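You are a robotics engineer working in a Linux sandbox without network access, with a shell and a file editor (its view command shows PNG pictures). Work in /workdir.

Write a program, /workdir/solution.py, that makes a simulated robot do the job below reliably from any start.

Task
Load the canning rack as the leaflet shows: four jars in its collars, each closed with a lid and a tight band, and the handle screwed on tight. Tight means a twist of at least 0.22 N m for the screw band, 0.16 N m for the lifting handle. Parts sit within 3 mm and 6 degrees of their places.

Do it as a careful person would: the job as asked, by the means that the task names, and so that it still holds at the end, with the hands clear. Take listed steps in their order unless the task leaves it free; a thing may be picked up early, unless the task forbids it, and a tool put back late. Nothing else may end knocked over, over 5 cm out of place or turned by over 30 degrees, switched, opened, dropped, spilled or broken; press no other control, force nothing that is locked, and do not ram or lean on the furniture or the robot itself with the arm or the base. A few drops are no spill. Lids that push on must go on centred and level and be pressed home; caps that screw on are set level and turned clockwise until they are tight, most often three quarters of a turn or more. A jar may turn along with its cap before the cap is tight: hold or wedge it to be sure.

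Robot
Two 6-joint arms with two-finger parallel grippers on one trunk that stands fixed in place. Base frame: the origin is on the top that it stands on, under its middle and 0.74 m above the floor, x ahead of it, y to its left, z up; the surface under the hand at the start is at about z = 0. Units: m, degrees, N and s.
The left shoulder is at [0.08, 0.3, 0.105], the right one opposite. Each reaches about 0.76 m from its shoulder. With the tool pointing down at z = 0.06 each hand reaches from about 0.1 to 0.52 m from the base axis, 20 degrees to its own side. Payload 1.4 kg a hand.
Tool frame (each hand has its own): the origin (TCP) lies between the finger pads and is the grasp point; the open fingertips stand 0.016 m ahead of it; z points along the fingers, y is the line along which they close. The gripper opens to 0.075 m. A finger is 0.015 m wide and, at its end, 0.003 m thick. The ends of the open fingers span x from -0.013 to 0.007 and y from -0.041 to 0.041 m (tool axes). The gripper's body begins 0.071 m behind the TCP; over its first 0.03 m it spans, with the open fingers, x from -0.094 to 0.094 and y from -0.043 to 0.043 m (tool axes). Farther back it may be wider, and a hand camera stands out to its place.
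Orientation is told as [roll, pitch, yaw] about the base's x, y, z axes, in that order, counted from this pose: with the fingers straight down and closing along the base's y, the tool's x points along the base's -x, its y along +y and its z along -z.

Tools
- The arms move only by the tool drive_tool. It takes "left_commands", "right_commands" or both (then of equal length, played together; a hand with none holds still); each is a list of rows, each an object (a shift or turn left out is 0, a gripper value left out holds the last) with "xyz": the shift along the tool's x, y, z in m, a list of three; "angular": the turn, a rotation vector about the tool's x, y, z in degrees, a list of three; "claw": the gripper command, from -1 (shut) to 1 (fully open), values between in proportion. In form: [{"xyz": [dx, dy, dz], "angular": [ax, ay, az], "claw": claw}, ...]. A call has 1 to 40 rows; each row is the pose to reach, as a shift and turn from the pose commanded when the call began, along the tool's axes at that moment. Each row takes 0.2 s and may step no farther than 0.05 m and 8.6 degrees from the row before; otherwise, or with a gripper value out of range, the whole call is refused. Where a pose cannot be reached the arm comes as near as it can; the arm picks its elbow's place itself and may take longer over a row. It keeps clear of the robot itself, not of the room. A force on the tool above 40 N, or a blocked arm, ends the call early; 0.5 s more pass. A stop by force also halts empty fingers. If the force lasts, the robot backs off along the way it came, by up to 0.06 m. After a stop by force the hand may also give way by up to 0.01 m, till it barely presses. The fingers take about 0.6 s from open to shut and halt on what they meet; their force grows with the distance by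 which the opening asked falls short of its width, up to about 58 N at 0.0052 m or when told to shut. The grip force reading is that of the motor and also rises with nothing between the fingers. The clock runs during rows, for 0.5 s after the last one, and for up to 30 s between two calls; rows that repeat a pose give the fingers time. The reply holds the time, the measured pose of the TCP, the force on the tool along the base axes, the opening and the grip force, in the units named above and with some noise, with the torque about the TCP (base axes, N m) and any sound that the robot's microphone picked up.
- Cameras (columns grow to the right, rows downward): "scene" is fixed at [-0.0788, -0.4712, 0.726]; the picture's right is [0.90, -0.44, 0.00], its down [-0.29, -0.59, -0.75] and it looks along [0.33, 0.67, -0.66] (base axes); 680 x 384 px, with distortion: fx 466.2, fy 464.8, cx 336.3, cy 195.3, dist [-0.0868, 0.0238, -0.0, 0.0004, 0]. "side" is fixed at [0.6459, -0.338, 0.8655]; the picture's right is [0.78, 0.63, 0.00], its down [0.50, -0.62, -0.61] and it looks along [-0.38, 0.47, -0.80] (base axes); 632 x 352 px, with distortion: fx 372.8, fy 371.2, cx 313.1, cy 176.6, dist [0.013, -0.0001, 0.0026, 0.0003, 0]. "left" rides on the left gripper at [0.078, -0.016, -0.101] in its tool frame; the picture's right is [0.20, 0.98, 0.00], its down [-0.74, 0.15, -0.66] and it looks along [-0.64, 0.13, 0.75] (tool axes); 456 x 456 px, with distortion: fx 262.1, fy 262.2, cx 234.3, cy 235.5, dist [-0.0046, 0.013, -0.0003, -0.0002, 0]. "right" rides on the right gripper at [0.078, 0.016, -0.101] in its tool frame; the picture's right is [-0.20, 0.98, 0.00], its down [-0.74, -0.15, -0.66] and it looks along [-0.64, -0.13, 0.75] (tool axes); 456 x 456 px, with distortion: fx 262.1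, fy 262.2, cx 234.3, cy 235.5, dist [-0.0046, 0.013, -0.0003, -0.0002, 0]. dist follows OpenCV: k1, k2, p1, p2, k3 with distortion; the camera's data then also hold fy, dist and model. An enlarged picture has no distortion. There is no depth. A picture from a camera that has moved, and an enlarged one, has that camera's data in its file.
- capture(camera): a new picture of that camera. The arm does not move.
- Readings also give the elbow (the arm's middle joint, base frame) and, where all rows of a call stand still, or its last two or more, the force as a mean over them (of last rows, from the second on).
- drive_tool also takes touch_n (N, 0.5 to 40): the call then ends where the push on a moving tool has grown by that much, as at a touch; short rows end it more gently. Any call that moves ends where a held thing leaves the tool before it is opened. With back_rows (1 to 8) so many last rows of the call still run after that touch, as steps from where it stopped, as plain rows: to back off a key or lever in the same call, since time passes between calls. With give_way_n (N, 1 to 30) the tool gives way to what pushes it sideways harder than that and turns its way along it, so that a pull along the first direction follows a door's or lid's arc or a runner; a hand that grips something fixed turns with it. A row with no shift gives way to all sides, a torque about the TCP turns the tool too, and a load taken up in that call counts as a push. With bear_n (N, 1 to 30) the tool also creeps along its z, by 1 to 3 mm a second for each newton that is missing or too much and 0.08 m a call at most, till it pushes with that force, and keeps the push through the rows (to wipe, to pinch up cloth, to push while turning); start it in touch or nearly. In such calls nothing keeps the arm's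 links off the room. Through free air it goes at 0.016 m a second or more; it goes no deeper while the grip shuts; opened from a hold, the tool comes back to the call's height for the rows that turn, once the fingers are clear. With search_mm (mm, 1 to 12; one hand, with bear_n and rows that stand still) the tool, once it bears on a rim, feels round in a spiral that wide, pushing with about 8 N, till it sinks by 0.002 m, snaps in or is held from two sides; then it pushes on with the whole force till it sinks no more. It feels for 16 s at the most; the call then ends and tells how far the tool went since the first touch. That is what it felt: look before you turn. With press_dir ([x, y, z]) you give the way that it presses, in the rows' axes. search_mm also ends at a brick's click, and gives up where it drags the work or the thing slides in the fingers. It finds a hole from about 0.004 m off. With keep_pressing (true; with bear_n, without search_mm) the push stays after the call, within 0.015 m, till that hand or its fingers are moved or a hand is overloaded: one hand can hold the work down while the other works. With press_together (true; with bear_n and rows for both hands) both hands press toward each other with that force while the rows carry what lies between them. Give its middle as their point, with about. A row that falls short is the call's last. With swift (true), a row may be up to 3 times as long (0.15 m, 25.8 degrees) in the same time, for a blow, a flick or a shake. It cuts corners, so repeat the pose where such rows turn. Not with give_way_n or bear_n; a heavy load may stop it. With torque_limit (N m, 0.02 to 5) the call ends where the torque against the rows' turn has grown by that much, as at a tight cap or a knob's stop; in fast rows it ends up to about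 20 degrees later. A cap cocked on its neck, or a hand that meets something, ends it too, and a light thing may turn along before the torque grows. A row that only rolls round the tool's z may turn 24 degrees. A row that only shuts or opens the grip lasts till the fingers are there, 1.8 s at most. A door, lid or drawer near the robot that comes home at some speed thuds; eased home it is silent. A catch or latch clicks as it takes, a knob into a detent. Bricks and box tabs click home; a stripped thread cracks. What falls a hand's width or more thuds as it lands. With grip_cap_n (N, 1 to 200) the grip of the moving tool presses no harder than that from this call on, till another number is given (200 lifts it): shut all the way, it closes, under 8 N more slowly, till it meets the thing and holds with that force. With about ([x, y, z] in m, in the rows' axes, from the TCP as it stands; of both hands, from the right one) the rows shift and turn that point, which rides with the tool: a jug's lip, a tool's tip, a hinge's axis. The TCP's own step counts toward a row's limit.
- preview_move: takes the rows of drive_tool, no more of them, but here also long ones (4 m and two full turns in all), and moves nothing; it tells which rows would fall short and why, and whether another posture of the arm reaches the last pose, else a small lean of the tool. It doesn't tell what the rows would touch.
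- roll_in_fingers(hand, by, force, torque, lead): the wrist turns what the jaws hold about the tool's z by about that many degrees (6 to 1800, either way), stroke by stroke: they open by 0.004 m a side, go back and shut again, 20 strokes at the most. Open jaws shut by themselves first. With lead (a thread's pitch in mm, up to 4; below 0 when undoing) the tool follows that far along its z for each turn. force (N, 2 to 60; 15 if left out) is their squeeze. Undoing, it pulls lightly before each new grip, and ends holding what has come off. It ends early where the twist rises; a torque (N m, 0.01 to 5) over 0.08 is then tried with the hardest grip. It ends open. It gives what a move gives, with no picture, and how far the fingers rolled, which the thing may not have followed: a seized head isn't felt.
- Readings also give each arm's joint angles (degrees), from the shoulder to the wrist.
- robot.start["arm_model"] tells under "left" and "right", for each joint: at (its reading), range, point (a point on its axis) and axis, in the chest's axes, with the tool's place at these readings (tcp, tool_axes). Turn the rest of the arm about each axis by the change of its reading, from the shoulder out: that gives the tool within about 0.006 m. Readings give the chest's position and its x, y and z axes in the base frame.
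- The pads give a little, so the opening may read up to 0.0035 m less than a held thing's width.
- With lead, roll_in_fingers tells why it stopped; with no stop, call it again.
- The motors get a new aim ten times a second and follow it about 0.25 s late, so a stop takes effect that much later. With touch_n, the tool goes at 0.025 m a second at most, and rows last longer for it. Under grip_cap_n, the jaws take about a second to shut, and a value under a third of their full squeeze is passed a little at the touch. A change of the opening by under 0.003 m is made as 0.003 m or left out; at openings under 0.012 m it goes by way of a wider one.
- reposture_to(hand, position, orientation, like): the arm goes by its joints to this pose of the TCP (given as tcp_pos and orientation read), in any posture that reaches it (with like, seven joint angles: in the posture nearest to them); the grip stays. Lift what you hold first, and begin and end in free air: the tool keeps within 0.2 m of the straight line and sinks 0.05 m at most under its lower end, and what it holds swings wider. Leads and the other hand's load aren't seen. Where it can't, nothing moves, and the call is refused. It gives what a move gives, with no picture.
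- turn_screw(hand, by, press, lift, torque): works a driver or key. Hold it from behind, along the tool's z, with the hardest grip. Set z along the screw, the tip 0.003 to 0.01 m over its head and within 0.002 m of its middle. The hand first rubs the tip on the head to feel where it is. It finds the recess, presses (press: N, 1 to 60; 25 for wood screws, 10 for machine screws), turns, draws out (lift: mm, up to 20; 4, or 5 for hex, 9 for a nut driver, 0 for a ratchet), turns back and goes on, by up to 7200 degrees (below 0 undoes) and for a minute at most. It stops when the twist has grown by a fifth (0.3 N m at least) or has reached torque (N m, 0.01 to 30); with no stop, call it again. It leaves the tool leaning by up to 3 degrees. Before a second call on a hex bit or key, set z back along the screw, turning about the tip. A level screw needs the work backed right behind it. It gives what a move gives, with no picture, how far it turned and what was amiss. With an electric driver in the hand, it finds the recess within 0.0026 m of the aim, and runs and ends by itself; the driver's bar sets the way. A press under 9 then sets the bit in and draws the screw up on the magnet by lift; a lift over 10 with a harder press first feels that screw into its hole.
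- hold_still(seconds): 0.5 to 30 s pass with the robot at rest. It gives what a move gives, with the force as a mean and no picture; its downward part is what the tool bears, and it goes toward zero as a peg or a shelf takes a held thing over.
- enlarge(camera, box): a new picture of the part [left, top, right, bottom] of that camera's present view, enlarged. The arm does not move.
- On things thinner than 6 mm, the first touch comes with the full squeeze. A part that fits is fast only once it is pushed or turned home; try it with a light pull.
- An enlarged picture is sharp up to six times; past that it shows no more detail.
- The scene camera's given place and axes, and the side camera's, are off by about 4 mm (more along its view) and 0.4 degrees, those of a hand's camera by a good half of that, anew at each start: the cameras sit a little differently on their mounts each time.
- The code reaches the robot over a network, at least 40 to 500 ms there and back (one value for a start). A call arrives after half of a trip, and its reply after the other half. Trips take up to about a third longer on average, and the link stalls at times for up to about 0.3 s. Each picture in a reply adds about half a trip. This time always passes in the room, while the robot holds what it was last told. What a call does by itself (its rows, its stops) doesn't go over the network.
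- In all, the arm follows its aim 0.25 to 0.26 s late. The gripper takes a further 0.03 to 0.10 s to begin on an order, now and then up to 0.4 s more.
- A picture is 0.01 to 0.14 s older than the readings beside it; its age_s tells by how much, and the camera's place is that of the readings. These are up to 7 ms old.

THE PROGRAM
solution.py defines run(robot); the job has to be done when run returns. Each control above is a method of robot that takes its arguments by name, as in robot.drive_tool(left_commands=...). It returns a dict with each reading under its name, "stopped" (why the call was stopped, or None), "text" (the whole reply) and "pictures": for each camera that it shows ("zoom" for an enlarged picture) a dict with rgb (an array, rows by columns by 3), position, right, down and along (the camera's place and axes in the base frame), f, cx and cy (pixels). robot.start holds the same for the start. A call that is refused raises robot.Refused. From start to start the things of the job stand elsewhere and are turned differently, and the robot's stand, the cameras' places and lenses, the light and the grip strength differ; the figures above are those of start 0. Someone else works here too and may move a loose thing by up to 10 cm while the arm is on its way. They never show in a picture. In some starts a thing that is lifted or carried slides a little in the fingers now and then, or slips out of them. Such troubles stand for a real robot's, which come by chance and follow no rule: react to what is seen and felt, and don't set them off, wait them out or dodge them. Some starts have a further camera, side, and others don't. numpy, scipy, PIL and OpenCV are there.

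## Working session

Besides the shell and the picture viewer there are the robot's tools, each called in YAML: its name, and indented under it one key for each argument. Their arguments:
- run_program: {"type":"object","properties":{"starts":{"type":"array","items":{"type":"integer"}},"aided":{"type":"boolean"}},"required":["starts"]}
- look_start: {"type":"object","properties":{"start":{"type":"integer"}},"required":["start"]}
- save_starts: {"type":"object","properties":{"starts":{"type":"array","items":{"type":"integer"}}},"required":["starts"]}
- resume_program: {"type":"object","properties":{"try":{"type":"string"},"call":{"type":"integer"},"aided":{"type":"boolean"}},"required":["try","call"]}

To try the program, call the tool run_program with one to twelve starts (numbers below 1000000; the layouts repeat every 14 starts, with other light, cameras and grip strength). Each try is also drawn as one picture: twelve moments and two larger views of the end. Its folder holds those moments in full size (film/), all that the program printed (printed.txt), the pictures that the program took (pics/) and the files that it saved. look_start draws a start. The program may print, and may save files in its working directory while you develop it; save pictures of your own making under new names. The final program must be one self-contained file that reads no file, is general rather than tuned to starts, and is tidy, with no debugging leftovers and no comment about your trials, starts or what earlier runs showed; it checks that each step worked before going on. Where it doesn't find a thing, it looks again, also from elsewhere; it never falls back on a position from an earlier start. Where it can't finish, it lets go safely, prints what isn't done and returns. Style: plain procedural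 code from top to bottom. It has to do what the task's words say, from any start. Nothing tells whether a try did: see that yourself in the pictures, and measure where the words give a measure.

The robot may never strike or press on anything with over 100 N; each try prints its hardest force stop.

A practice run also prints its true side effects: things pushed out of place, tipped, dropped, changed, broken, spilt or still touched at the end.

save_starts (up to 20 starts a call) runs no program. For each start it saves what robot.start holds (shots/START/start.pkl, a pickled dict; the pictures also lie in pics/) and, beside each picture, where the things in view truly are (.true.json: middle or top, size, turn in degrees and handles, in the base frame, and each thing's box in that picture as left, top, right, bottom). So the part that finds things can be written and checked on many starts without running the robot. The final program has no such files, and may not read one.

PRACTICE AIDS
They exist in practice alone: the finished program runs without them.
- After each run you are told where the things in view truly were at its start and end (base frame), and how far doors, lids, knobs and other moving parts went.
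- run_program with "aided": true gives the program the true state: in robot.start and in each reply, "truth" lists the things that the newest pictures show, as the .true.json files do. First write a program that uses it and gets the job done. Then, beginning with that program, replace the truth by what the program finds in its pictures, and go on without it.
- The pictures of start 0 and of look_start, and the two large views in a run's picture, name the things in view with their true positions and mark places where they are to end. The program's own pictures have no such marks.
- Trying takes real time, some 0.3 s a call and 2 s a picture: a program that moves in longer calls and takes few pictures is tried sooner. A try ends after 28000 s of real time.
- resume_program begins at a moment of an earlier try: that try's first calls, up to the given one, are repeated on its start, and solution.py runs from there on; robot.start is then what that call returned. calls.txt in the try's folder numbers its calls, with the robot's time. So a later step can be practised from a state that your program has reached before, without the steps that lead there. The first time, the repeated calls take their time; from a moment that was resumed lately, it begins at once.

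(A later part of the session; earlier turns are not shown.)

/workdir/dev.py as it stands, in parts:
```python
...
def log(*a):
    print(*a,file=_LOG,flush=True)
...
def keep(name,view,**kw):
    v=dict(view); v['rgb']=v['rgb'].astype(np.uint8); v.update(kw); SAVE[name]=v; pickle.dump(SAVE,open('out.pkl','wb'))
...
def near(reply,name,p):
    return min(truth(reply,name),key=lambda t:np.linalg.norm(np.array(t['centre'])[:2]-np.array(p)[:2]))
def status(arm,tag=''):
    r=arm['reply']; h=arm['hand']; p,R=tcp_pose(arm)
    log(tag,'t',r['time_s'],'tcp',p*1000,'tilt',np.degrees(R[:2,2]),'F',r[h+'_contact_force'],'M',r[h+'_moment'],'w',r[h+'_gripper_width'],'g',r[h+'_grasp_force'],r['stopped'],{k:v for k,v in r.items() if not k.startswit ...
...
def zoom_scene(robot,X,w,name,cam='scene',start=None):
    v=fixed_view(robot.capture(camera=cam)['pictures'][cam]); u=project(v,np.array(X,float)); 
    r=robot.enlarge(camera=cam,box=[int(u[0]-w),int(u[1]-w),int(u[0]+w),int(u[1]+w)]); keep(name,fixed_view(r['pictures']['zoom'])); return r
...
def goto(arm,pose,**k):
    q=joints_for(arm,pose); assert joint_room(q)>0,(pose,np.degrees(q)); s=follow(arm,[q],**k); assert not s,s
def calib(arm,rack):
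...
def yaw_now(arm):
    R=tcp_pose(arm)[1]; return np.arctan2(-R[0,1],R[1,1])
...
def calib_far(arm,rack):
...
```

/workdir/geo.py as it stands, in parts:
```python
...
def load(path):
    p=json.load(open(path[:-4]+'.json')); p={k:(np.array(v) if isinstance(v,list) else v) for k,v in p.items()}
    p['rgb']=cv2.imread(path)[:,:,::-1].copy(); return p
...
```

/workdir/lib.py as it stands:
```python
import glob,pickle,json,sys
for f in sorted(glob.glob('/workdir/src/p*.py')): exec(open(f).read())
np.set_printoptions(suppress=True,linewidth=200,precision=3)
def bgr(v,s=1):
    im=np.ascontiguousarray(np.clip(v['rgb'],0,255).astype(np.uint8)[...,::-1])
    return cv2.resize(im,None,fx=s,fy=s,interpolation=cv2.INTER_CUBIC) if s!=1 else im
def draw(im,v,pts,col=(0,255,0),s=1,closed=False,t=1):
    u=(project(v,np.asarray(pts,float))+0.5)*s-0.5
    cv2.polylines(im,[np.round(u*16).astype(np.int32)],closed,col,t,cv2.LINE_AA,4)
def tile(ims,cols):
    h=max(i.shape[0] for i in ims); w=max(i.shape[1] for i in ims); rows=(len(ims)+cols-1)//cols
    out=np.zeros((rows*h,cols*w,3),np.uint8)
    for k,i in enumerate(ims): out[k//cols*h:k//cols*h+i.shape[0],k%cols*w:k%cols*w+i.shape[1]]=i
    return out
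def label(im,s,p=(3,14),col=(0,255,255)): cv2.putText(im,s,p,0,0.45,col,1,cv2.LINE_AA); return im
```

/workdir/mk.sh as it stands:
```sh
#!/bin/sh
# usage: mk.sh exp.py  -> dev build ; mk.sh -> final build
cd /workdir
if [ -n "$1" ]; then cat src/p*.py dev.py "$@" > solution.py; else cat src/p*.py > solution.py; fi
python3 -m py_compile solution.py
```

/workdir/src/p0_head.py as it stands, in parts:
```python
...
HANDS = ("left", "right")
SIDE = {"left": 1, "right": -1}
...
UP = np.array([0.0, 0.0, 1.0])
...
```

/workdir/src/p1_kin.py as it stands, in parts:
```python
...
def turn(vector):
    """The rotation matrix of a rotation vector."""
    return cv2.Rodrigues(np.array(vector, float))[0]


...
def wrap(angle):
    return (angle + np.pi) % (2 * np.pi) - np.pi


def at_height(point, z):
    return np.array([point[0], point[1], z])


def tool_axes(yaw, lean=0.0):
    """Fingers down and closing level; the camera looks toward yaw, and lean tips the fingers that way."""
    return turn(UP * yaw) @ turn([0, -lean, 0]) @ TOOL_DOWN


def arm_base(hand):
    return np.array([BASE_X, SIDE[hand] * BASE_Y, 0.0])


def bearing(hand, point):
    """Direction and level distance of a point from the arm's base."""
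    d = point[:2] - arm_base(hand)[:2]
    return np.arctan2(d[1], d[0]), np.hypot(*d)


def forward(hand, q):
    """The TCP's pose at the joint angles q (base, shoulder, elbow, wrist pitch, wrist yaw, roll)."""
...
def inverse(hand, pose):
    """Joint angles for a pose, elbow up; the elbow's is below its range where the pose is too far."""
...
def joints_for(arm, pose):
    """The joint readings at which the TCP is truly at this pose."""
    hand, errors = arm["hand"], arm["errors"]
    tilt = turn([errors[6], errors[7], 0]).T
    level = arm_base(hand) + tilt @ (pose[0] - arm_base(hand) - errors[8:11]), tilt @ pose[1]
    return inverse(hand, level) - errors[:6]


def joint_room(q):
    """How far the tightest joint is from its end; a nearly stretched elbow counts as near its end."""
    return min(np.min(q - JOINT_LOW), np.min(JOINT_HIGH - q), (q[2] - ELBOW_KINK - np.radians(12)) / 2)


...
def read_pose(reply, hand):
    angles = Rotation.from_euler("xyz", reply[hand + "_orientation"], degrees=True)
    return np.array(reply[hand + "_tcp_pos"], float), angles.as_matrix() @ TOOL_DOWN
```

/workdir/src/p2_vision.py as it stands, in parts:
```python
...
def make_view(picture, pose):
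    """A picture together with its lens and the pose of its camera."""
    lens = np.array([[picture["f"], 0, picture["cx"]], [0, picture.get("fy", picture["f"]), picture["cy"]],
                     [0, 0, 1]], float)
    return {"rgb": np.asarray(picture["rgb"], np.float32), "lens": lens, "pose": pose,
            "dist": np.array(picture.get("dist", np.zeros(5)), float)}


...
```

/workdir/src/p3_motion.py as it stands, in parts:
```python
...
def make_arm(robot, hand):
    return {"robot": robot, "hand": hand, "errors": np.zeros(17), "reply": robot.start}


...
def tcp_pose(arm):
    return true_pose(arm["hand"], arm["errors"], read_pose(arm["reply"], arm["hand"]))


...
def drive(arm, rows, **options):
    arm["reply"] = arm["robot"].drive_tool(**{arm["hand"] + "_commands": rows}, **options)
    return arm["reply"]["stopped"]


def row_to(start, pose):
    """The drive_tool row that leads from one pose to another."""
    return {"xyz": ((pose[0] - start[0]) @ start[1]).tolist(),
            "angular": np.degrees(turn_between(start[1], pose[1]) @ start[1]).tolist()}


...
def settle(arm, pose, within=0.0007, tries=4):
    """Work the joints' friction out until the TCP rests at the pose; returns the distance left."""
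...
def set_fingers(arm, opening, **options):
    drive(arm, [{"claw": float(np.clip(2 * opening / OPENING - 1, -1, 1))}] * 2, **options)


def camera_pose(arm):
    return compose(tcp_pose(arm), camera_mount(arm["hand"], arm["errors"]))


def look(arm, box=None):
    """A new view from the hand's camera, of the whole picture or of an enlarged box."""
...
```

View /workdir/tmp/a.png

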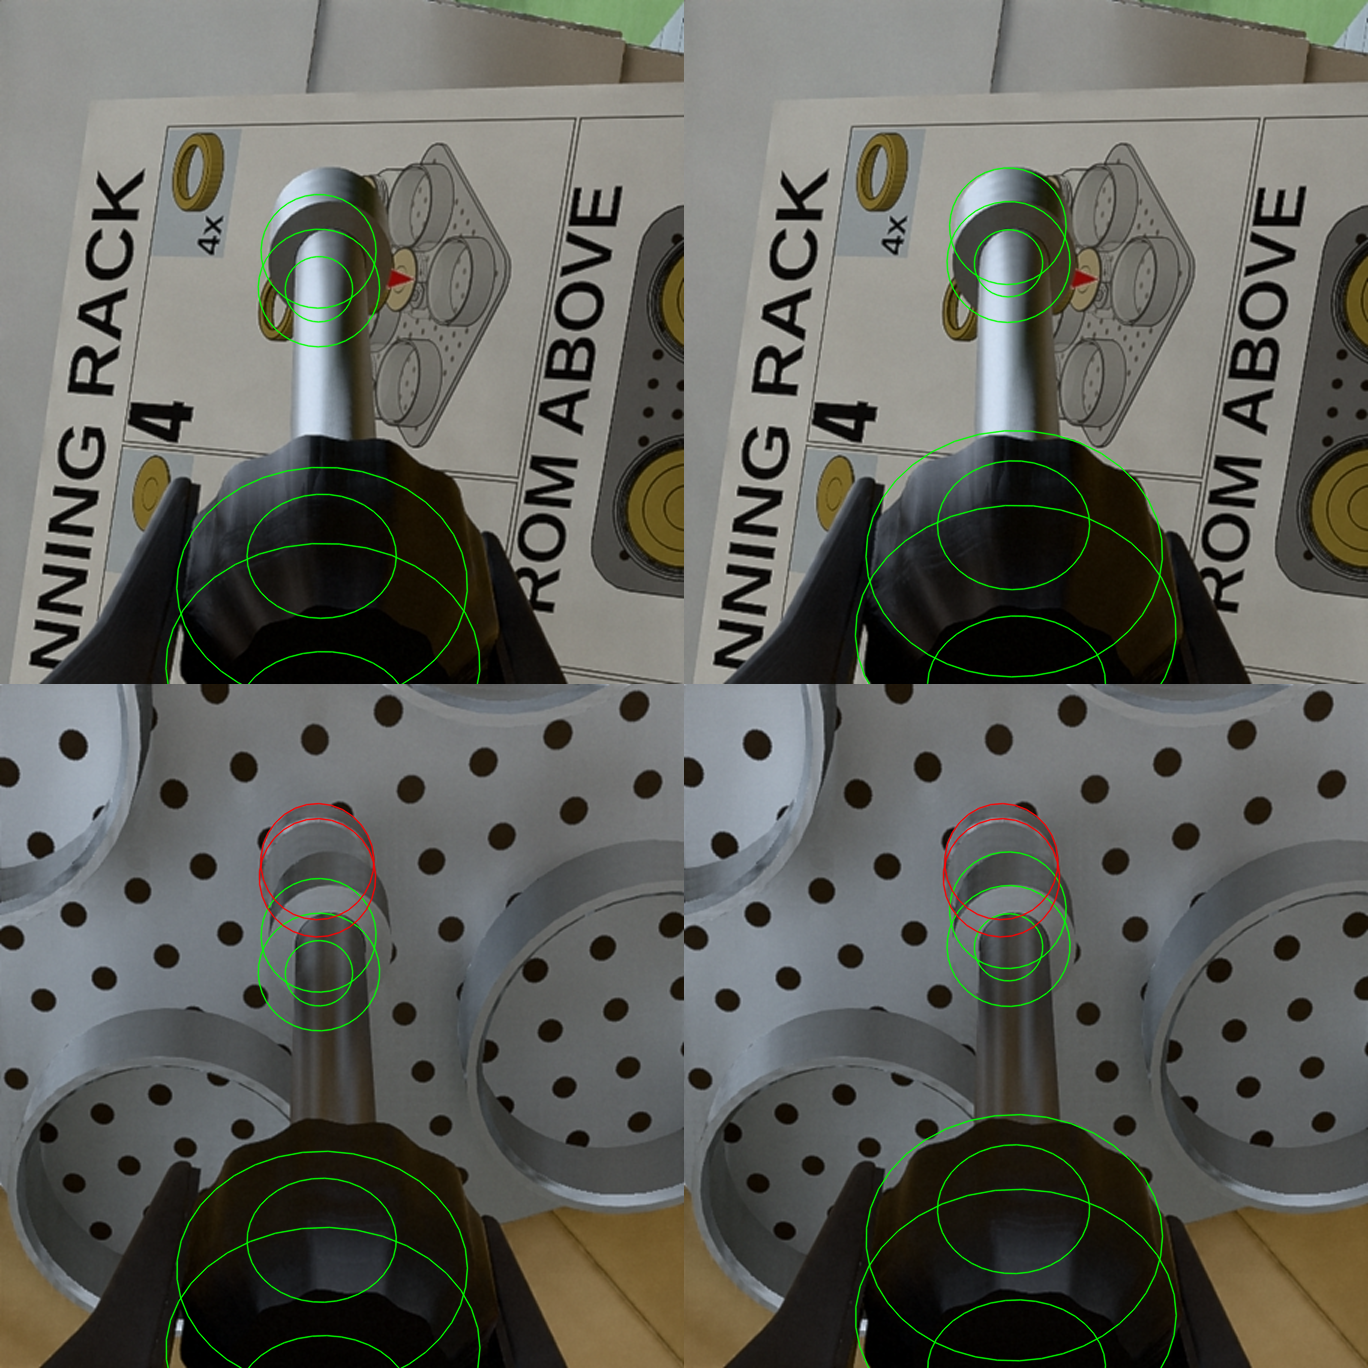

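```bash
cd /workdir; cat >> dev.py <<'EOF'
def about_rows(arm,point,angle,sink=0,step=7):
    """rows that turn the tool about the vertical through point"""
    n=int(abs(np.degrees(angle))/step)+1; start=read_pose(arm['reply'],arm['hand']); p,A=tcp_pose(arm); rows=[]
    for k in range(1,n+1):
        T=turn(UP*angle*k/n); pose=(point+T@(p-point)-UP*sink*k/n,T@A); q=joints_for(arm,pose); assert joint_room(q)>0,np.degrees(q)
        rows.append(row_to(start,forward(arm['hand'],q)))
    return rows
def hrel(arm,c):
    r=arm['robot'].capture(camera=arm['hand']); b=near(r,'lifting handle',c); k=near(r,'canning rack',c)
    log('      rel',(b['yaw']-k['yaw']+180)%360-180,'handle',b['centre'],b['yaw'],b['tilt'],'rack',k['centre'],k['yaw'],k['tilt'],'toolyaw',np.degrees(yaw_now(arm)))
EOF
cat > exp.py <<'EOF'
def run(robot):
    L=make_arm(robot,'left'); R=make_arm(robot,'right')
    L['errors'],R['errors'],rack=pickle.load(open('/workdir/runs/020_start8/cal.pkl','rb'))
    b=bearing('left',rack[0])[0]; A=tool_axes(b+np.radians(90)); off=A@[0.004,0.0007,0]
    P=(at_height(rack[0],0.126)-off,A); settle(L,P); status(L,'above'); hrel(L,rack[0])
    drive(L,[{}]*10,bear_n=5); status(L,'bear'); log(L['reply']['text'][-300:]); hrel(L,rack[0])
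    for k in range(5):
        s=drive(L,about_rows(L,rack[0],np.radians(-38)),bear_n=6,torque_limit=0.25); status(L,'turn'); hrel(L,rack[0])
        if s: break
    keep('t0',look(L,[170,90,310,230])); zoom_scene(robot,rack[0],50,'s2')
EOF
./mk.sh exp.py
```

```text
(no output)
```

resume_program:
  try: "022_start8"
  call: 95
  aided: true

```text
start 8: the program ran to its end; ended at 139 s after 18 calls; force stops 0; side effects: cn handle is still touched; picture: runs/023_start8/film.png
truly, at the start (base frame, m): canning rack middle [0.234, 0.078, 0.012], turned -111.0 degrees; currant jelly jar middle [0.414, 0.221, 0.032], turned -172.0 degrees; sealing lid middle [0.287, 0.495, 0.026], turned -108.0 degrees; currant jelly jar middle [0.164, 0.241, 0.032], turned 177.0 degrees; sealing lid middle [0.261, 0.415, 0.026], turned -108.0 degrees; currant jelly jar middle [0.154, -0.176, 0.032], turned 20.0 degrees; sealing lid middle [0.257, -0.099, 0.026], turned -89.0 degrees; currant jelly jar middle [0.466, 0.064, 0.032], turned -70.0 degrees; sealing lid middle [0.259, -0.183, 0.026], turned -89.0 degrees; lifting handle middle [0.37, -0.17, 0.012], turned 60.0 degrees; screw band middle [0.271, 0.281, 0.007], turned -109.0 degrees; screw band middle [0.358, 0.329, 0.007], turned -5.0 degrees; screw band middle [0.498, -0.209, 0.007], turned 125.0 degrees; screw band middle [0.35, -0.235, 0.007], turned 131.0 degrees; enamel canning pot middle [0.585, -0.4, 0.083], turned -90.0 degrees; lid stand middle [0.274, 0.455, 0.012], turned -108.0 degrees
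truly, at the end (base frame, m): canning rack middle [0.235, 0.078, 0.012], turned -111.0 degrees; currant jelly jar middle [0.414, 0.221, 0.032], turned -172.0 degrees; sealing lid middle [0.287, 0.495, 0.026], turned -108.0 degrees; currant jelly jar middle [0.164, 0.241, 0.032], turned 177.0 degrees; sealing lid middle [0.261, 0.415, 0.026], turned -108.0 degrees; currant jelly jar middle [0.154, -0.176, 0.032], turned 20.0 degrees; sealing lid middle [0.257, -0.099, 0.026], turned -89.0 degrees; currant jelly jar middle [0.466, 0.064, 0.032], turned -70.0 degrees; sealing lid middle [0.259, -0.183, 0.026], turned -89.0 degrees; lifting handle middle [0.235, 0.078, 0.071], turned 7.0 degrees; screw band middle [0.271, 0.281, 0.007], turned -109.0 degrees; screw band middle [0.358, 0.329, 0.007], turned -5.0 degrees; screw band middle [0.498, -0.209, 0.007], turned 125.0 degrees; screw band middle [0.35, -0.235, 0.007], turned 131.0 degrees; lid stand middle [0.258, -0.141, 0.012], turned -89.0 degrees; enamel canning pot middle [0.585, -0.4, 0.083], turned -90.0 degrees
```

```bash
cd /workdir; cat runs/023_start8/log.txt; tail -1 runs/023_start8/calls.txt
```

```text
above t 124.1 tcp [238.1   79.92 125.76] tilt [-0.01  0.07] F [2.0, -1.2, 0.1] M [-0.02, 0.0, 0.0] w 0.029 g 26.5 None {}
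      rel -53.0 handle [0.234, 0.078, 0.084] -164.0 0 rack [0.234, 0.078, 0.012] -111.0 0 toolyaw 38.345174450529456
bear t 127.1 tcp [237.6   80.34 113.31] tilt [ 0.03 -0.15] F [1.1, -1.1, 4.7] M [0.15, 0.12, -0.02] w 0.029 g 26.1 None {}
: 0.0398
right_grasp_force: 0.1
right_joint angles: [-12.7, -3.9, 0.0, 101.3, 73.8, 91.0, -4.8]
right_elbow: [0.062, -0.3002, 0.368]
left joints allow a turn about the tool's z of: [210.0, -30.0]
chest position: [0.0001, -0.0001, 0.105]
chest axes: [[1.0, 0.0, 0.0], [0.0, 1.0, 0.0], [0.0, 0.0, 1.0]]
      rel -53.0 handle [0.234, 0.078, 0.072] -164.0 0 rack [0.234, 0.078, 0.012] -111.0 0 toolyaw 38.437099415562564
turn t 129.3 tcp [237.46  77.51 112.76] tilt [-0.5  -0.93] F [-0.2, 0.3, 6.9] M [0.33, 0.02, 0.03] w 0.029 g 26.8 None {}
      rel -89.0 handle [0.234, 0.078, 0.072] 160.0 0 rack [0.234, 0.078, 0.012] -111.0 0 toolyaw 1.1007589757942517
turn t 131.6 tcp [236.29  75.24 112.7 ] tilt [-0.64 -0.35] F [1.4, 0.0, 11.1] M [-0.02, 0.0, 0.08] w 0.029 g 26.7 None {}
      rel -128.0 handle [0.234, 0.078, 0.072] 121.0 0 rack [0.234, 0.078, 0.012] -111.0 0 toolyaw -37.442478235514095
turn t 133.8 tcp [234.33  75.01 112.66] tilt [-0.76  0.44] F [0.0, 0.3, 6.9] M [-0.07, -0.13, 0.06] w 0.029 g 26.3 None {}
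      rel -166.0 handle [0.234, 0.078, 0.072] 83.0 0 rack [0.234, 0.078, 0.012] -111.0 0 toolyaw -75.36697480962539
turn t 136.0 tcp [232.72  75.53 112.64] tilt [-0.1   1.11] F [0.4, -1.2, 5.8] M [-0.14, -0.03, 0.05] w 0.029 g 26.0 None {}
      rel 156.0 handle [0.234, 0.078, 0.072] 45.0 0 rack [0.234, 0.078, 0.012] -111.0 0 toolyaw -113.33259678180323
turn t 138.2 tcp [232.13  77.9  111.9 ] tilt [0.35 0.88] F [-2.0, -1.4, 4.0] M [-0.14, -0.24, 0.09] w 0.029 g 26.0 None {}
      rel 118.0 handle [0.235, 0.078, 0.071] 7.0 0 rack [0.235, 0.078, 0.012] -111.0 0 toolyaw -151.39594831049916
113 139.3 s enlarge
```

```bash
cd /workdir; cat > exp.py <<'EOF'
def run(robot):
    L=make_arm(robot,'left'); R=make_arm(robot,'right')
    L['errors'],R['errors'],rack=pickle.load(open('/workdir/runs/020_start8/cal.pkl','rb'))
    b=bearing('left',rack[0])[0]; z=0.110
    for stroke in range(4):
        set_fingers(L,0.046); status(L,'open'); hrel(L,rack[0])
        A=tool_axes(b+np.radians(100)); drive(L,about_rows(L,rack[0],b+np.radians(100)-b-wrap(yaw_now(L)-b))); settle(L,(at_height(rack[0],z)+0.003*A[:,0],A)); set_fingers(L,0,grip_cap_n=30); status(L,'grip'); hrel(L,rack[0])
        for k in range(3):
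            s=drive(L,about_rows(L,rack[0],np.radians(-65)),bear_n=10,torque_limit=0.25); status(L,'turn'); hrel(L,rack[0])
            if s: break
        if s: break
    keep('t0',look(L,[170,90,310,230])); zoom_scene(robot,rack[0],50,'s2')
EOF
./mk.sh exp.py
```

```text
(no output)
```

resume_program:
  try: "023_start8"
  call: 113
  aided: true

```text
start 8: the program ran to its end; ended at 224 s after 54 calls; force stops 0; side effects: cn handle is still touched; picture: runs/024_start8/film.png
truly, at the start (base frame, m): canning rack middle [0.234, 0.078, 0.012], turned -111.0 degrees; currant jelly jar middle [0.414, 0.221, 0.032], turned -172.0 degrees; sealing lid middle [0.287, 0.495, 0.026], turned -108.0 degrees; currant jelly jar middle [0.164, 0.241, 0.032], turned 177.0 degrees; sealing lid middle [0.261, 0.415, 0.026], turned -108.0 degrees; currant jelly jar middle [0.154, -0.176, 0.032], turned 20.0 degrees; sealing lid middle [0.257, -0.099, 0.026], turned -89.0 degrees; currant jelly jar middle [0.466, 0.064, 0.032], turned -70.0 degrees; sealing lid middle [0.259, -0.183, 0.026], turned -89.0 degrees; lifting handle middle [0.37, -0.17, 0.012], turned 60.0 degrees; screw band middle [0.271, 0.281, 0.007], turned -109.0 degrees; screw band middle [0.358, 0.329, 0.007], turned -5.0 degrees; screw band middle [0.498, -0.209, 0.007], turned 125.0 degrees; screw band middle [0.35, -0.235, 0.007], turned 131.0 degrees; enamel canning pot middle [0.585, -0.4, 0.083], turned -90.0 degrees; lid stand middle [0.274, 0.455, 0.012], turned -108.0 degrees
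truly, at the end (base frame, m): canning rack middle [0.235, 0.079, 0.012], turned -111.0 degrees; currant jelly jar middle [0.414, 0.221, 0.032], turned -172.0 degrees; sealing lid middle [0.287, 0.495, 0.026], turned -108.0 degrees; currant jelly jar middle [0.164, 0.241, 0.032], turned 177.0 degrees; sealing lid middle [0.261, 0.415, 0.026], turned -108.0 degrees; currant jelly jar middle [0.154, -0.176, 0.032], turned 20.0 degrees; sealing lid middle [0.257, -0.099, 0.026], turned -89.0 degrees; currant jelly jar middle [0.466, 0.064, 0.032], turned -70.0 degrees; sealing lid middle [0.259, -0.183, 0.026], turned -89.0 degrees; lifting handle middle [0.235, 0.079, 0.069], turned -48.0 degrees; screw band middle [0.271, 0.281, 0.007], turned -109.0 degrees; screw band middle [0.358, 0.329, 0.007], turned -5.0 degrees; screw band middle [0.498, -0.209, 0.007], turned 125.0 degrees; screw band middle [0.35, -0.235, 0.007], turned 131.0 degrees; lid stand middle [0.258, -0.141, 0.012], turned -89.0 degrees; enamel canning pot middle [0.585, -0.4, 0.083], turned -90.0 degrees
```

```bash
cd /workdir; cat runs/024_start8/log.txt; tail -1 runs/024_start8/calls.txt
```

```text
open t 140.7 tcp [231.85  78.31 110.78] tilt [0.32 0.97] F [-0.8, -0.6, 1.3] M [0.04, 0.02, 0.02] w 0.046 g 0.1 None {}
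      rel 118.0 handle [0.235, 0.078, 0.071] 7.0 0 rack [0.235, 0.078, 0.012] -111.0 0 toolyaw -151.59301987614475
grip t 152.5 tcp [232.04  75.99 109.97] tilt [0.08 0.07] F [1.8, -1.2, 0.9] M [0.15, 0.22, -0.02] w 0.0288 g 28.0 None {}
      rel 118.0 handle [0.234, 0.078, 0.072] 7.0 0 rack [0.234, 0.078, 0.012] -111.0 0 toolyaw 47.966102238398925
turn t 155.5 tcp [230.27  78.56 108.82] tilt [-0.11 -0.84] F [1.0, -0.6, 13.8] M [0.15, -0.16, 0.04] w 0.0288 g 27.6 None {}
      rel 55.0 handle [0.234, 0.079, 0.071] -56.0 0 rack [0.234, 0.078, 0.012] -111.0 0 toolyaw -16.578445815236947
turn t 158.5 tcp [233.06  81.8  108.81] tilt [-0.55  0.12] F [0.4, -1.1, 11.2] M [-0.15, 0.0, 0.02] w 0.0288 g 27.8 None {}
      rel -10.0 handle [0.234, 0.078, 0.071] -121.0 0 rack [0.234, 0.078, 0.012] -111.0 0 toolyaw -81.68211850344755
turn t 161.5 tcp [238.11  81.52 108.28] tilt [-0.1   0.95] F [-2.9, -2.2, 10.5] M [-0.21, -0.16, 0.01] w 0.0288 g 27.7 None {}
      rel -75.0 handle [0.234, 0.078, 0.071] 174.0 0 rack [0.234, 0.078, 0.012] -111.0 0 toolyaw -146.50322838804922
open t 163.1 tcp [237.26  82.75 105.87] tilt [-0.15  1.04] F [0.5, -1.0, 1.2] M [0.03, 0.01, 0.07] w 0.0458 g 0.0 None {}
      rel -75.0 handle [0.234, 0.078, 0.071] 174.0 0 rack [0.234, 0.078, 0.012] -111.0 0 toolyaw -146.60098884389677
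grip t 173.6 tcp [232.12  75.39 110.31] tilt [ 0.07 -0.09] F [0.2, 0.6, 0.0] M [-0.02, 0.0, 0.0] w 0.0288 g 28.6 None {}
      rel -75.0 handle [0.234, 0.078, 0.071] 174.0 0 rack [0.234, 0.078, 0.012] -111.0 0 toolyaw 48.258368514832085
turn t 176.6 tcp [229.83  78.66 109.28] tilt [-0.39 -0.36] F [0.2, 2.1, 9.7] M [-0.17, -0.19, 0.02] w 0.0288 g 28.5 None {}
      rel -140.0 handle [0.234, 0.078, 0.071] 109.0 0 rack [0.234, 0.078, 0.012] -111.0 0 toolyaw -16.377996429367712
turn t 179.7 tcp [233.07  82.29 108.94] tilt [-0.28  0.14] F [1.9, -3.4, 12.9] M [-0.11, 0.06, 0.02] w 0.0288 g 28.8 None {}
      rel 155.0 handle [0.234, 0.079, 0.07] 44.0 0 rack [0.234, 0.078, 0.012] -111.0 0 toolyaw -81.08605330529754
turn t 182.7 tcp [238.22  81.81 108.47] tilt [0.18 0.67] F [0.1, -2.9, 9.8] M [-0.02, 0.08, 0.01] w 0.0288 g 28.8 None {}
      rel 90.0 handle [0.234, 0.079, 0.07] -21.0 0 rack [0.234, 0.078, 0.012] -111.0 0 toolyaw -146.20568717151133
open t 184.3 tcp [237.94  82.43 106.66] tilt [0.23 0.81] F [-0.5, 0.3, 1.0] M [0.01, 0.03, -0.01] w 0.0458 g 0.1 None {}
      rel 90.0 handle [0.234, 0.078, 0.07] -21.0 0 rack [0.234, 0.078, 0.012] -111.0 0 toolyaw -146.49650938475625
grip t 193.6 tcp [232.77  76.01 109.77] tilt [ 0.23 -0.21] F [-0.8, 0.8, 0.8] M [-0.15, -0.13, -0.02] w 0.0288 g 26.9 None {}
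      rel 90.0 handle [0.235, 0.078, 0.07] -21.0 0 rack [0.234, 0.078, 0.012] -111.0 0 toolyaw 48.256100110213815
turn t 196.6 tcp [230.39  78.46 108.69] tilt [ 0.05 -1.01] F [2.4, 0.2, 14.0] M [-0.01, -0.06, 0.04] w 0.0288 g 26.9 None {}
      rel 26.0 handle [0.234, 0.079, 0.07] -85.0 0 rack [0.235, 0.079, 0.012] -111.0 0 toolyaw -16.180329222562158
turn t 199.6 tcp [233.22  82.03 108.66] tilt [-0.88  0.14] F [-0.5, -1.2, 7.7] M [-0.17, -0.12, 0.01] w 0.0288 g 26.7 None {}
      rel -39.0 handle [0.235, 0.079, 0.07] -150.0 0 rack [0.235, 0.079, 0.012] -111.0 0 toolyaw -80.97469988688303
turn t 202.6 tcp [237.64  81.53 107.81] tilt [-0.41  0.99] F [-2.5, -1.1, 10.1] M [-0.23, -0.16, 0.04] w 0.0288 g 27.3 None {}
      rel -104.0 handle [0.235, 0.079, 0.069] 145.0 0 rack [0.235, 0.079, 0.012] -111.0 0 toolyaw -145.9152201618028
open t 204.2 tcp [237.22  81.24 106.07] tilt [-0.39  1.13] F [-1.1, -0.4, 1.8] M [0.04, 0.02, 0.03] w 0.0458 g 0.1 None {}
      rel -104.0 handle [0.235, 0.079, 0.069] 145.0 0 rack [0.235, 0.079, 0.012] -111.0 0 toolyaw -146.0061516710977
grip t 213.6 tcp [232.34  75.6  109.84] tilt [ 0.15 -0.16] F [1.4, -0.7, 1.3] M [-0.11, -0.2, 0.02] w 0.029 g 27.3 None {}
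      rel -104.0 handle [0.235, 0.079, 0.069] 145.0 0 rack [0.235, 0.079, 0.012] -111.0 0 toolyaw 48.35704460851086
turn t 216.6 tcp [230.1   78.79 108.9 ] tilt [-0.31 -0.81] F [0.3, 0.4, 10.9] M [0.0, -0.21, 0.0] w 0.0288 g 27.6 None {}
      rel -168.0 handle [0.235, 0.079, 0.069] 81.0 0 rack [0.235, 0.079, 0.012] -111.0 0 toolyaw -15.879211076757828
turn t 219.6 tcp [233.51  82.63 108.54] tilt [-0.71  0.38] F [-0.7, 0.2, 10.7] M [-0.2, -0.06, 0.05] w 0.0288 g 27.4 None {}
      rel 128.0 handle [0.235, 0.079, 0.069] 17.0 0 rack [0.235, 0.079, 0.012] -111.0 0 toolyaw -81.06611202256778
turn t 222.6 tcp [238.2   82.12 107.96] tilt [0.12 1.11] F [-0.6, -3.1, 9.4] M [-0.03, -0.03, 0.01] w 0.0288 g 27.2 None {}
      rel 63.0 handle [0.235, 0.079, 0.069] -48.0 0 rack [0.235, 0.079, 0.012] -111.0 0 toolyaw -146.0832669101521
167 223.7 s enlarge
```

```bash
cd /workdir; cat >> dev.py <<'EOF'
def hgauge(arm,n=6):
    robot=arm['robot']; r=robot.capture(camera=arm['hand']); p=tcp_pose(arm)[0]; b=near(r,'lifting handle',p); j=near(r,'canning rack',p)
EOF
cat > exp.py <<'EOF'
def run(robot):
    L=make_arm(robot,'left'); R=make_arm(robot,'right')
    L['errors'],R['errors'],rack=pickle.load(open('/workdir/runs/020_start8/cal.pkl','rb'))
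    b=bearing('left',rack[0])[0]; z=0.109; c=rack[0]+[0.0005,0.0005,0]
    def regrip(cap):
        set_fingers(L,0.046)
        A=tool_axes(b+np.radians(100)); drive(L,about_rows(L,c,b+np.radians(100)-b-wrap(yaw_now(L)-b),step=8)); settle(L,(at_height(c,z)+0.003*A[:,0],A),0.001,3); set_fingers(L,0,grip_cap_n=cap); status(L,'grip'); hrel(L,rack[0])
    for stroke in range(5):
        regrip(30)
        s=drive(L,about_rows(L,c,np.radians(-195)),bear_n=12,torque_limit=0.16); status(L,'turn'); hrel(L,rack[0])
        if s: break
    regrip(200)
    for lim in (0.16,0.22,0.3,0.4):
        s=drive(L,about_rows(L,c,np.radians(-30),step=2),bear_n=25,torque_limit=lim); status(L,f'turn {lim}'); hrel(L,rack[0])
        set_fingers(L,0.04); status(L,'open'); hrel(L,rack[0]); A=tool_axes(yaw_now(L)); settle(L,(at_height(c,z)+0.003*A[:,0],A),0.001,3); set_fingers(L,0); status(L,'grip')
    keep('t0',look(L,[170,90,310,230])); zoom_scene(robot,rack[0],50,'s2')
EOF
./mk.sh exp.py
```

```text
(no output)
```

resume_program:
  try: "024_start8"
  call: 167
  aided: true

```text
start 8: the program ran to its end; ended at 308 s after 55 calls; force stops 0; side effects: cn handle is still touched; picture: runs/025_start8/film.png
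truly, at the start (base frame, m): canning rack middle [0.234, 0.078, 0.012], turned -111.0 degrees; currant jelly jar middle [0.414, 0.221, 0.032], turned -172.0 degrees; sealing lid middle [0.287, 0.495, 0.026], turned -108.0 degrees; currant jelly jar middle [0.164, 0.241, 0.032], turned 177.0 degrees; sealing lid middle [0.261, 0.415, 0.026], turned -108.0 degrees; currant jelly jar middle [0.154, -0.176, 0.032], turned 20.0 degrees; sealing lid middle [0.257, -0.099, 0.026], turned -89.0 degrees; currant jelly jar middle [0.466, 0.064, 0.032], turned -70.0 degrees; sealing lid middle [0.259, -0.183, 0.026], turned -89.0 degrees; lifting handle middle [0.37, -0.17, 0.012], turned 60.0 degrees; screw band middle [0.271, 0.281, 0.007], turned -109.0 degrees; screw band middle [0.358, 0.329, 0.007], turned -5.0 degrees; screw band middle [0.498, -0.209, 0.007], turned 125.0 degrees; screw band middle [0.35, -0.235, 0.007], turned 131.0 degrees; enamel canning pot middle [0.585, -0.4, 0.083], turned -90.0 degrees; lid stand middle [0.274, 0.455, 0.012], turned -108.0 degrees
truly, at the end (base frame, m): canning rack middle [0.232, 0.077, 0.012], turned -108.0 degrees; currant jelly jar middle [0.414, 0.221, 0.032], turned -172.0 degrees; sealing lid middle [0.287, 0.495, 0.026], turned -108.0 degrees; currant jelly jar middle [0.164, 0.241, 0.032], turned 177.0 degrees; sealing lid middle [0.261, 0.415, 0.026], turned -108.0 degrees; currant jelly jar middle [0.154, -0.176, 0.032], turned 20.0 degrees; sealing lid middle [0.257, -0.099, 0.026], turned -89.0 degrees; currant jelly jar middle [0.466, 0.064, 0.032], turned -70.0 degrees; sealing lid middle [0.259, -0.183, 0.026], turned -89.0 degrees; lifting handle middle [0.232, 0.077, 0.067], turned -161.0 degrees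; screw band middle [0.271, 0.281, 0.007], turned -109.0 degrees; screw band middle [0.358, 0.329, 0.007], turned -5.0 degrees; screw band middle [0.498, -0.209, 0.007], turned 125.0 degrees; screw band middle [0.35, -0.235, 0.007], turned 131.0 degrees; lid stand middle [0.258, -0.141, 0.012], turned -89.0 degrees; enamel canning pot middle [0.585, -0.4, 0.083], turned -90.0 degrees
```

```bash
cd /workdir; cat runs/025_start8/log.txt; tail -1 runs/025_start8/calls.txt
```

```text
grip t 233.8 tcp [233.28  76.49 109.54] tilt [0.36 0.08] F [0.1, -0.2, -0.5] M [0.01, 0.04, 0.02] w 0.029 g 26.4 None {}
      rel 63.0 handle [0.235, 0.079, 0.069] -48.0 0 rack [0.235, 0.079, 0.012] -111.0 0 toolyaw 48.17420596503493
turn t 240.4 tcp [236.39  80.9  107.11] tilt [ 0.19 -0.05] F [0.3, -1.6, 11.6] M [-0.1, 0.07, 0.06] w 0.0288 g 30.2 None {}
      rel -133.0 handle [0.235, 0.079, 0.068] 116.0 0 rack [0.235, 0.079, 0.012] -111.0 0 toolyaw -146.4398603211876
grip t 250.5 tcp [232.96  76.09 109.65] tilt [ 0.28 -0.01] F [0.9, -0.3, -0.2] M [-0.03, 0.03, -0.04] w 0.029 g 27.2 None {}
      rel -133.0 handle [0.235, 0.079, 0.068] 116.0 0 rack [0.235, 0.078, 0.012] -111.0 0 toolyaw 48.368266335402744
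turn t 257.9 tcp [236.96  81.41 107.29] tilt [ 0.14 -0.32] F [1.1, -2.6, 12.1] M [0.11, 0.09, 0.07] w 0.029 g 27.8 None {}
      rel 33.0 handle [0.235, 0.079, 0.067] -78.0 0 rack [0.235, 0.079, 0.012] -111.0 0 toolyaw -146.45240524325982
grip t 268.2 tcp [232.7   76.15 109.14] tilt [ 0.03 -0.29] F [1.8, -2.4, 0.9] M [0.22, 0.2, -0.07] w 0.0288 g 28.6 None {}
      rel 33.0 handle [0.234, 0.079, 0.067] -78.0 0 rack [0.235, 0.079, 0.012] -111.0 0 toolyaw 48.046709132514096
turn t 272.0 tcp [230.89  79.42 108.63] tilt [-0.3  -0.61] F [2.4, -2.1, 2.9] M [-0.07, -0.02, -0.18] w 0.0288 g 28.5 stopped in row 12 (left hand): the torque grew by the amount asked; the commanded pose is now the measured one {'stopped in row 12 (left hand)': 'the torque grew by the amount asked; the commanded pose is now the measured one'}
      rel -41.0 handle [0.234, 0.078, 0.067] -151.0 0 rack [0.234, 0.078, 0.012] -110.0 0 toolyaw -25.665762041143825
grip t 280.0 tcp [232.47  75.81 108.68] tilt [ 0.01 -0.01] F [-2.0, 0.5, -0.9] M [0.0, 0.04, 0.0] w 0.0285 g 51.0 None {}
      rel -41.0 handle [0.234, 0.078, 0.067] -151.0 0 rack [0.234, 0.078, 0.012] -110.0 0 toolyaw 48.15996068043747
turn 0.16 t 281.5 tcp [231.17  75.57 108.65] tilt [-0.07 -0.69] F [-3.4, 4.3, -0.2] M [-0.27, -0.2, -0.01] w 0.0285 g 50.8 stopped in row 3 (left hand): the torque grew by the amount asked; the commanded pose is now the measured one {'stopped in row 3 (left hand)': 'the torque grew by the amount asked; the commanded pose is now the measured one'}
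      rel -42.0 handle [0.233, 0.078, 0.067] -151.0 0 rack [0.233, 0.078, 0.012] -109.0 0 toolyaw 47.5245825838209
open t 283.1 tcp [230.84  75.53 108.54] tilt [ 0.12 -0.47] F [-0.4, 1.0, -0.5] M [-0.02, 0.02, 0.0] w 0.0396 g 0.1 None {}
      rel -42.0 handle [0.233, 0.078, 0.067] -151.0 0 rack [0.233, 0.078, 0.012] -109.0 0 toolyaw 47.440068675640205
grip t 285.8 tcp [233.12  76.25 108.74] tilt [-0.17 -0.06] F [-1.2, -1.1, 0.4] M [-0.01, -0.03, 0.0] w 0.0285 g 51.6 None {}
turn 0.22 t 287.0 tcp [230.37  75.01 108.3 ] tilt [-0.39 -1.01] F [0.5, -0.4, 0.2] M [-0.26, -0.12, 0.0] w 0.0285 g 50.4 stopped in row 3 (left hand): the torque grew by the amount asked; the commanded pose is now the measured one {'stopped in row 3 (left hand)': 'the torque grew by the amount asked; the commanded pose is now the measured one'}
      rel -42.0 handle [0.232, 0.077, 0.067] -150.0 0 rack [0.232, 0.077, 0.012] -108.0 0 toolyaw 46.50024706859626
open t 288.8 tcp [230.68  75.21 107.99] tilt [-0.32 -0.92] F [1.3, -0.5, 1.3] M [-0.02, 0.05, -0.02] w 0.0396 g 0.0 None {}
      rel -42.0 handle [0.232, 0.077, 0.067] -150.0 0 rack [0.232, 0.077, 0.012] -108.0 0 toolyaw 46.30576043047032
grip t 291.5 tcp [232.63  76.77 108.3 ] tilt [-0.12 -0.13] F [-0.5, 1.3, 0.3] M [-0.02, 0.02, 0.01] w 0.0283 g 51.0 None {}
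turn 0.3 t 294.4 tcp [231.26  76.3  107.26] tilt [-0.43 -1.49] F [2.6, 0.3, 11.6] M [0.07, -0.12, -0.08] w 0.0283 g 50.8 stopped in row 7 (left hand): the torque grew by the amount asked; the commanded pose is now the measured one {'stopped in row 7 (left hand)': 'the torque grew by the amount asked; the commanded pose is now the measured one'}
      rel -47.0 handle [0.232, 0.077, 0.067] -155.0 0 rack [0.232, 0.077, 0.012] -108.0 0 toolyaw 37.48101759445129
open t 295.9 tcp [230.58  76.59 104.38] tilt [-0.53 -1.07] F [-0.7, -0.3, 0.8] M [0.0, 0.06, -0.06] w 0.0405 g 0.1 None {}
      rel -48.0 handle [0.232, 0.077, 0.067] -156.0 0 rack [0.232, 0.077, 0.012] -108.0 0 toolyaw 37.685991294074455
grip t 298.8 tcp [232.16  76.53 108.69] tilt [-0.13 -0.01] F [0.9, 0.3, -0.7] M [0.1, 0.13, -0.05] w 0.0283 g 51.1 None {}
turn 0.4 t 301.8 tcp [231.38  76.33 107.51] tilt [-0.27 -1.39] F [4.1, -0.9, 9.4] M [0.08, -0.05, -0.1] w 0.0283 g 51.2 stopped in row 8 (left hand): the torque grew by the amount asked; the commanded pose is now the measured one {'stopped in row 8 (left hand)': 'the torque grew by the amount asked; the commanded pose is now the measured one'}
      rel -53.0 handle [0.232, 0.077, 0.067] -161.0 0 rack [0.232, 0.077, 0.012] -108.0 0 toolyaw 29.487980451578792
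open t 303.4 tcp [230.2   77.43 105.71] tilt [-0.38 -0.99] F [-0.3, -0.4, 0.9] M [-0.05, -0.03, 0.01] w 0.0405 g 0.0 None {}
      rel -53.0 handle [0.232, 0.077, 0.067] -161.0 0 rack [0.232, 0.077, 0.012] -108.0 0 toolyaw 29.390355044295976
grip t 307.2 tcp [232.5   76.78 109.01] tilt [0.04 0.06] F [1.5, -0.2, 0.0] M [-0.03, 0.03, 0.03] w 0.0283 g 50.5 None {}
222 307.9 s enlarge
```

```bash
cd /workdir
cat > exp.py <<'EOF'
def stance(hand,swing,radius,z,lean,roll=0):
    b=SIDE[hand]*np.radians(swing)
    return arm_base(hand)+[radius*np.cos(b),radius*np.sin(b),z],tool_axes(b+np.radians(roll),np.radians(lean))
def run(robot):
    A={h:make_arm(robot,h) for h in HANDS}; views=[]; T=list(robot.start['truth'])
    def grab(arm,tag):
        r=robot.capture(camera=arm['hand']); arm['reply']=r; v=make_view(r['pictures'][arm['hand']],camera_pose(arm)); v['rgb']=v['rgb'].astype(np.uint8)
        v.update(hand=arm['hand'],read=read_pose(r,arm['hand']),tag=tag,truth=r['truth']); views.append(v); T.extend(r['truth'])
    for h in HANDS: grab(A[h],'start')
    goto(A['right'],stance('right',50,0.2,0.16,5))
    for h in HANDS:
        arm=A[h]; arm['reply']=robot.hold_still(seconds=0.5)
        for s in ((60,0.33,0.17,10),(25,0.33,0.17,10),(-10,0.33,0.17,10),(-45,0.33,0.17,10),(-65,0.17,0.16,3),(-25,0.17,0.16,3),(15,0.17,0.16,3),(55,0.17,0.16,3),(90,0.17,0.16,3)):
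            goto(arm,stance(h,*s)); grab(arm,str(s))
    t=[t for t in T if t['name']=='canning rack'][0]; rack=(at_height(t['centre'],0),turn(UP*np.radians(t['yaw'])))
    pickle.dump({'views':views},open('survey.pkl','wb'))
    n=min(HANDS,key=lambda h:bearing(h,rack[0])[1]); f=[h for h in HANDS if h!=n][0]
    A[n]['reply']=arm['reply']; rack=calib(A[n],rack); goto(A[n],stance(n,55,0.2,0.16,5)); A[f]['reply']=A[n]['reply']
    try: calib_far(A[f],rack)
    except Exception as e: log('far failed',repr(e))
    pickle.dump({'views':views,'errors':{h:A[h]['errors'] for h in HANDS},'rack':rack},open('survey.pkl','wb'))
EOF
./mk.sh exp.py; python3 - <<'EOF'
import sys; sys.path.insert(0,'/workdir')
from lib import *
for z in (0.15,0.16,0.17,0.2):
  for lean in (0,3,10,15):
    ok=[r for r in np.arange(0.05,0.6,0.01) if joint_room(inverse('left',(arm_base('left')+[r,0,z],tool_axes(0,np.radians(lean)))))>0]
    print(z,lean,np.round([min(ok),max(ok)],2) if ok else None)
EOF
```

```text
0.15 0 [0.11 0.34]
0.15 3 [0.1  0.37]
0.15 10 [0.08 0.42]
0.15 15 [0.07 0.46]
0.16 0 [0.13 0.32]
0.16 3 [0.11 0.35]
0.16 10 [0.09 0.41]
0.16 15 [0.08 0.45]
0.17 0 [0.16 0.29]
0.17 3 [0.13 0.33]
0.17 10 [0.11 0.4 ]
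0.17 15 [0.09 0.44]
0.2 0 None
0.2 3 None
0.2 10 [0.16 0.34]
0.2 15 [0.13 0.4 ]
```

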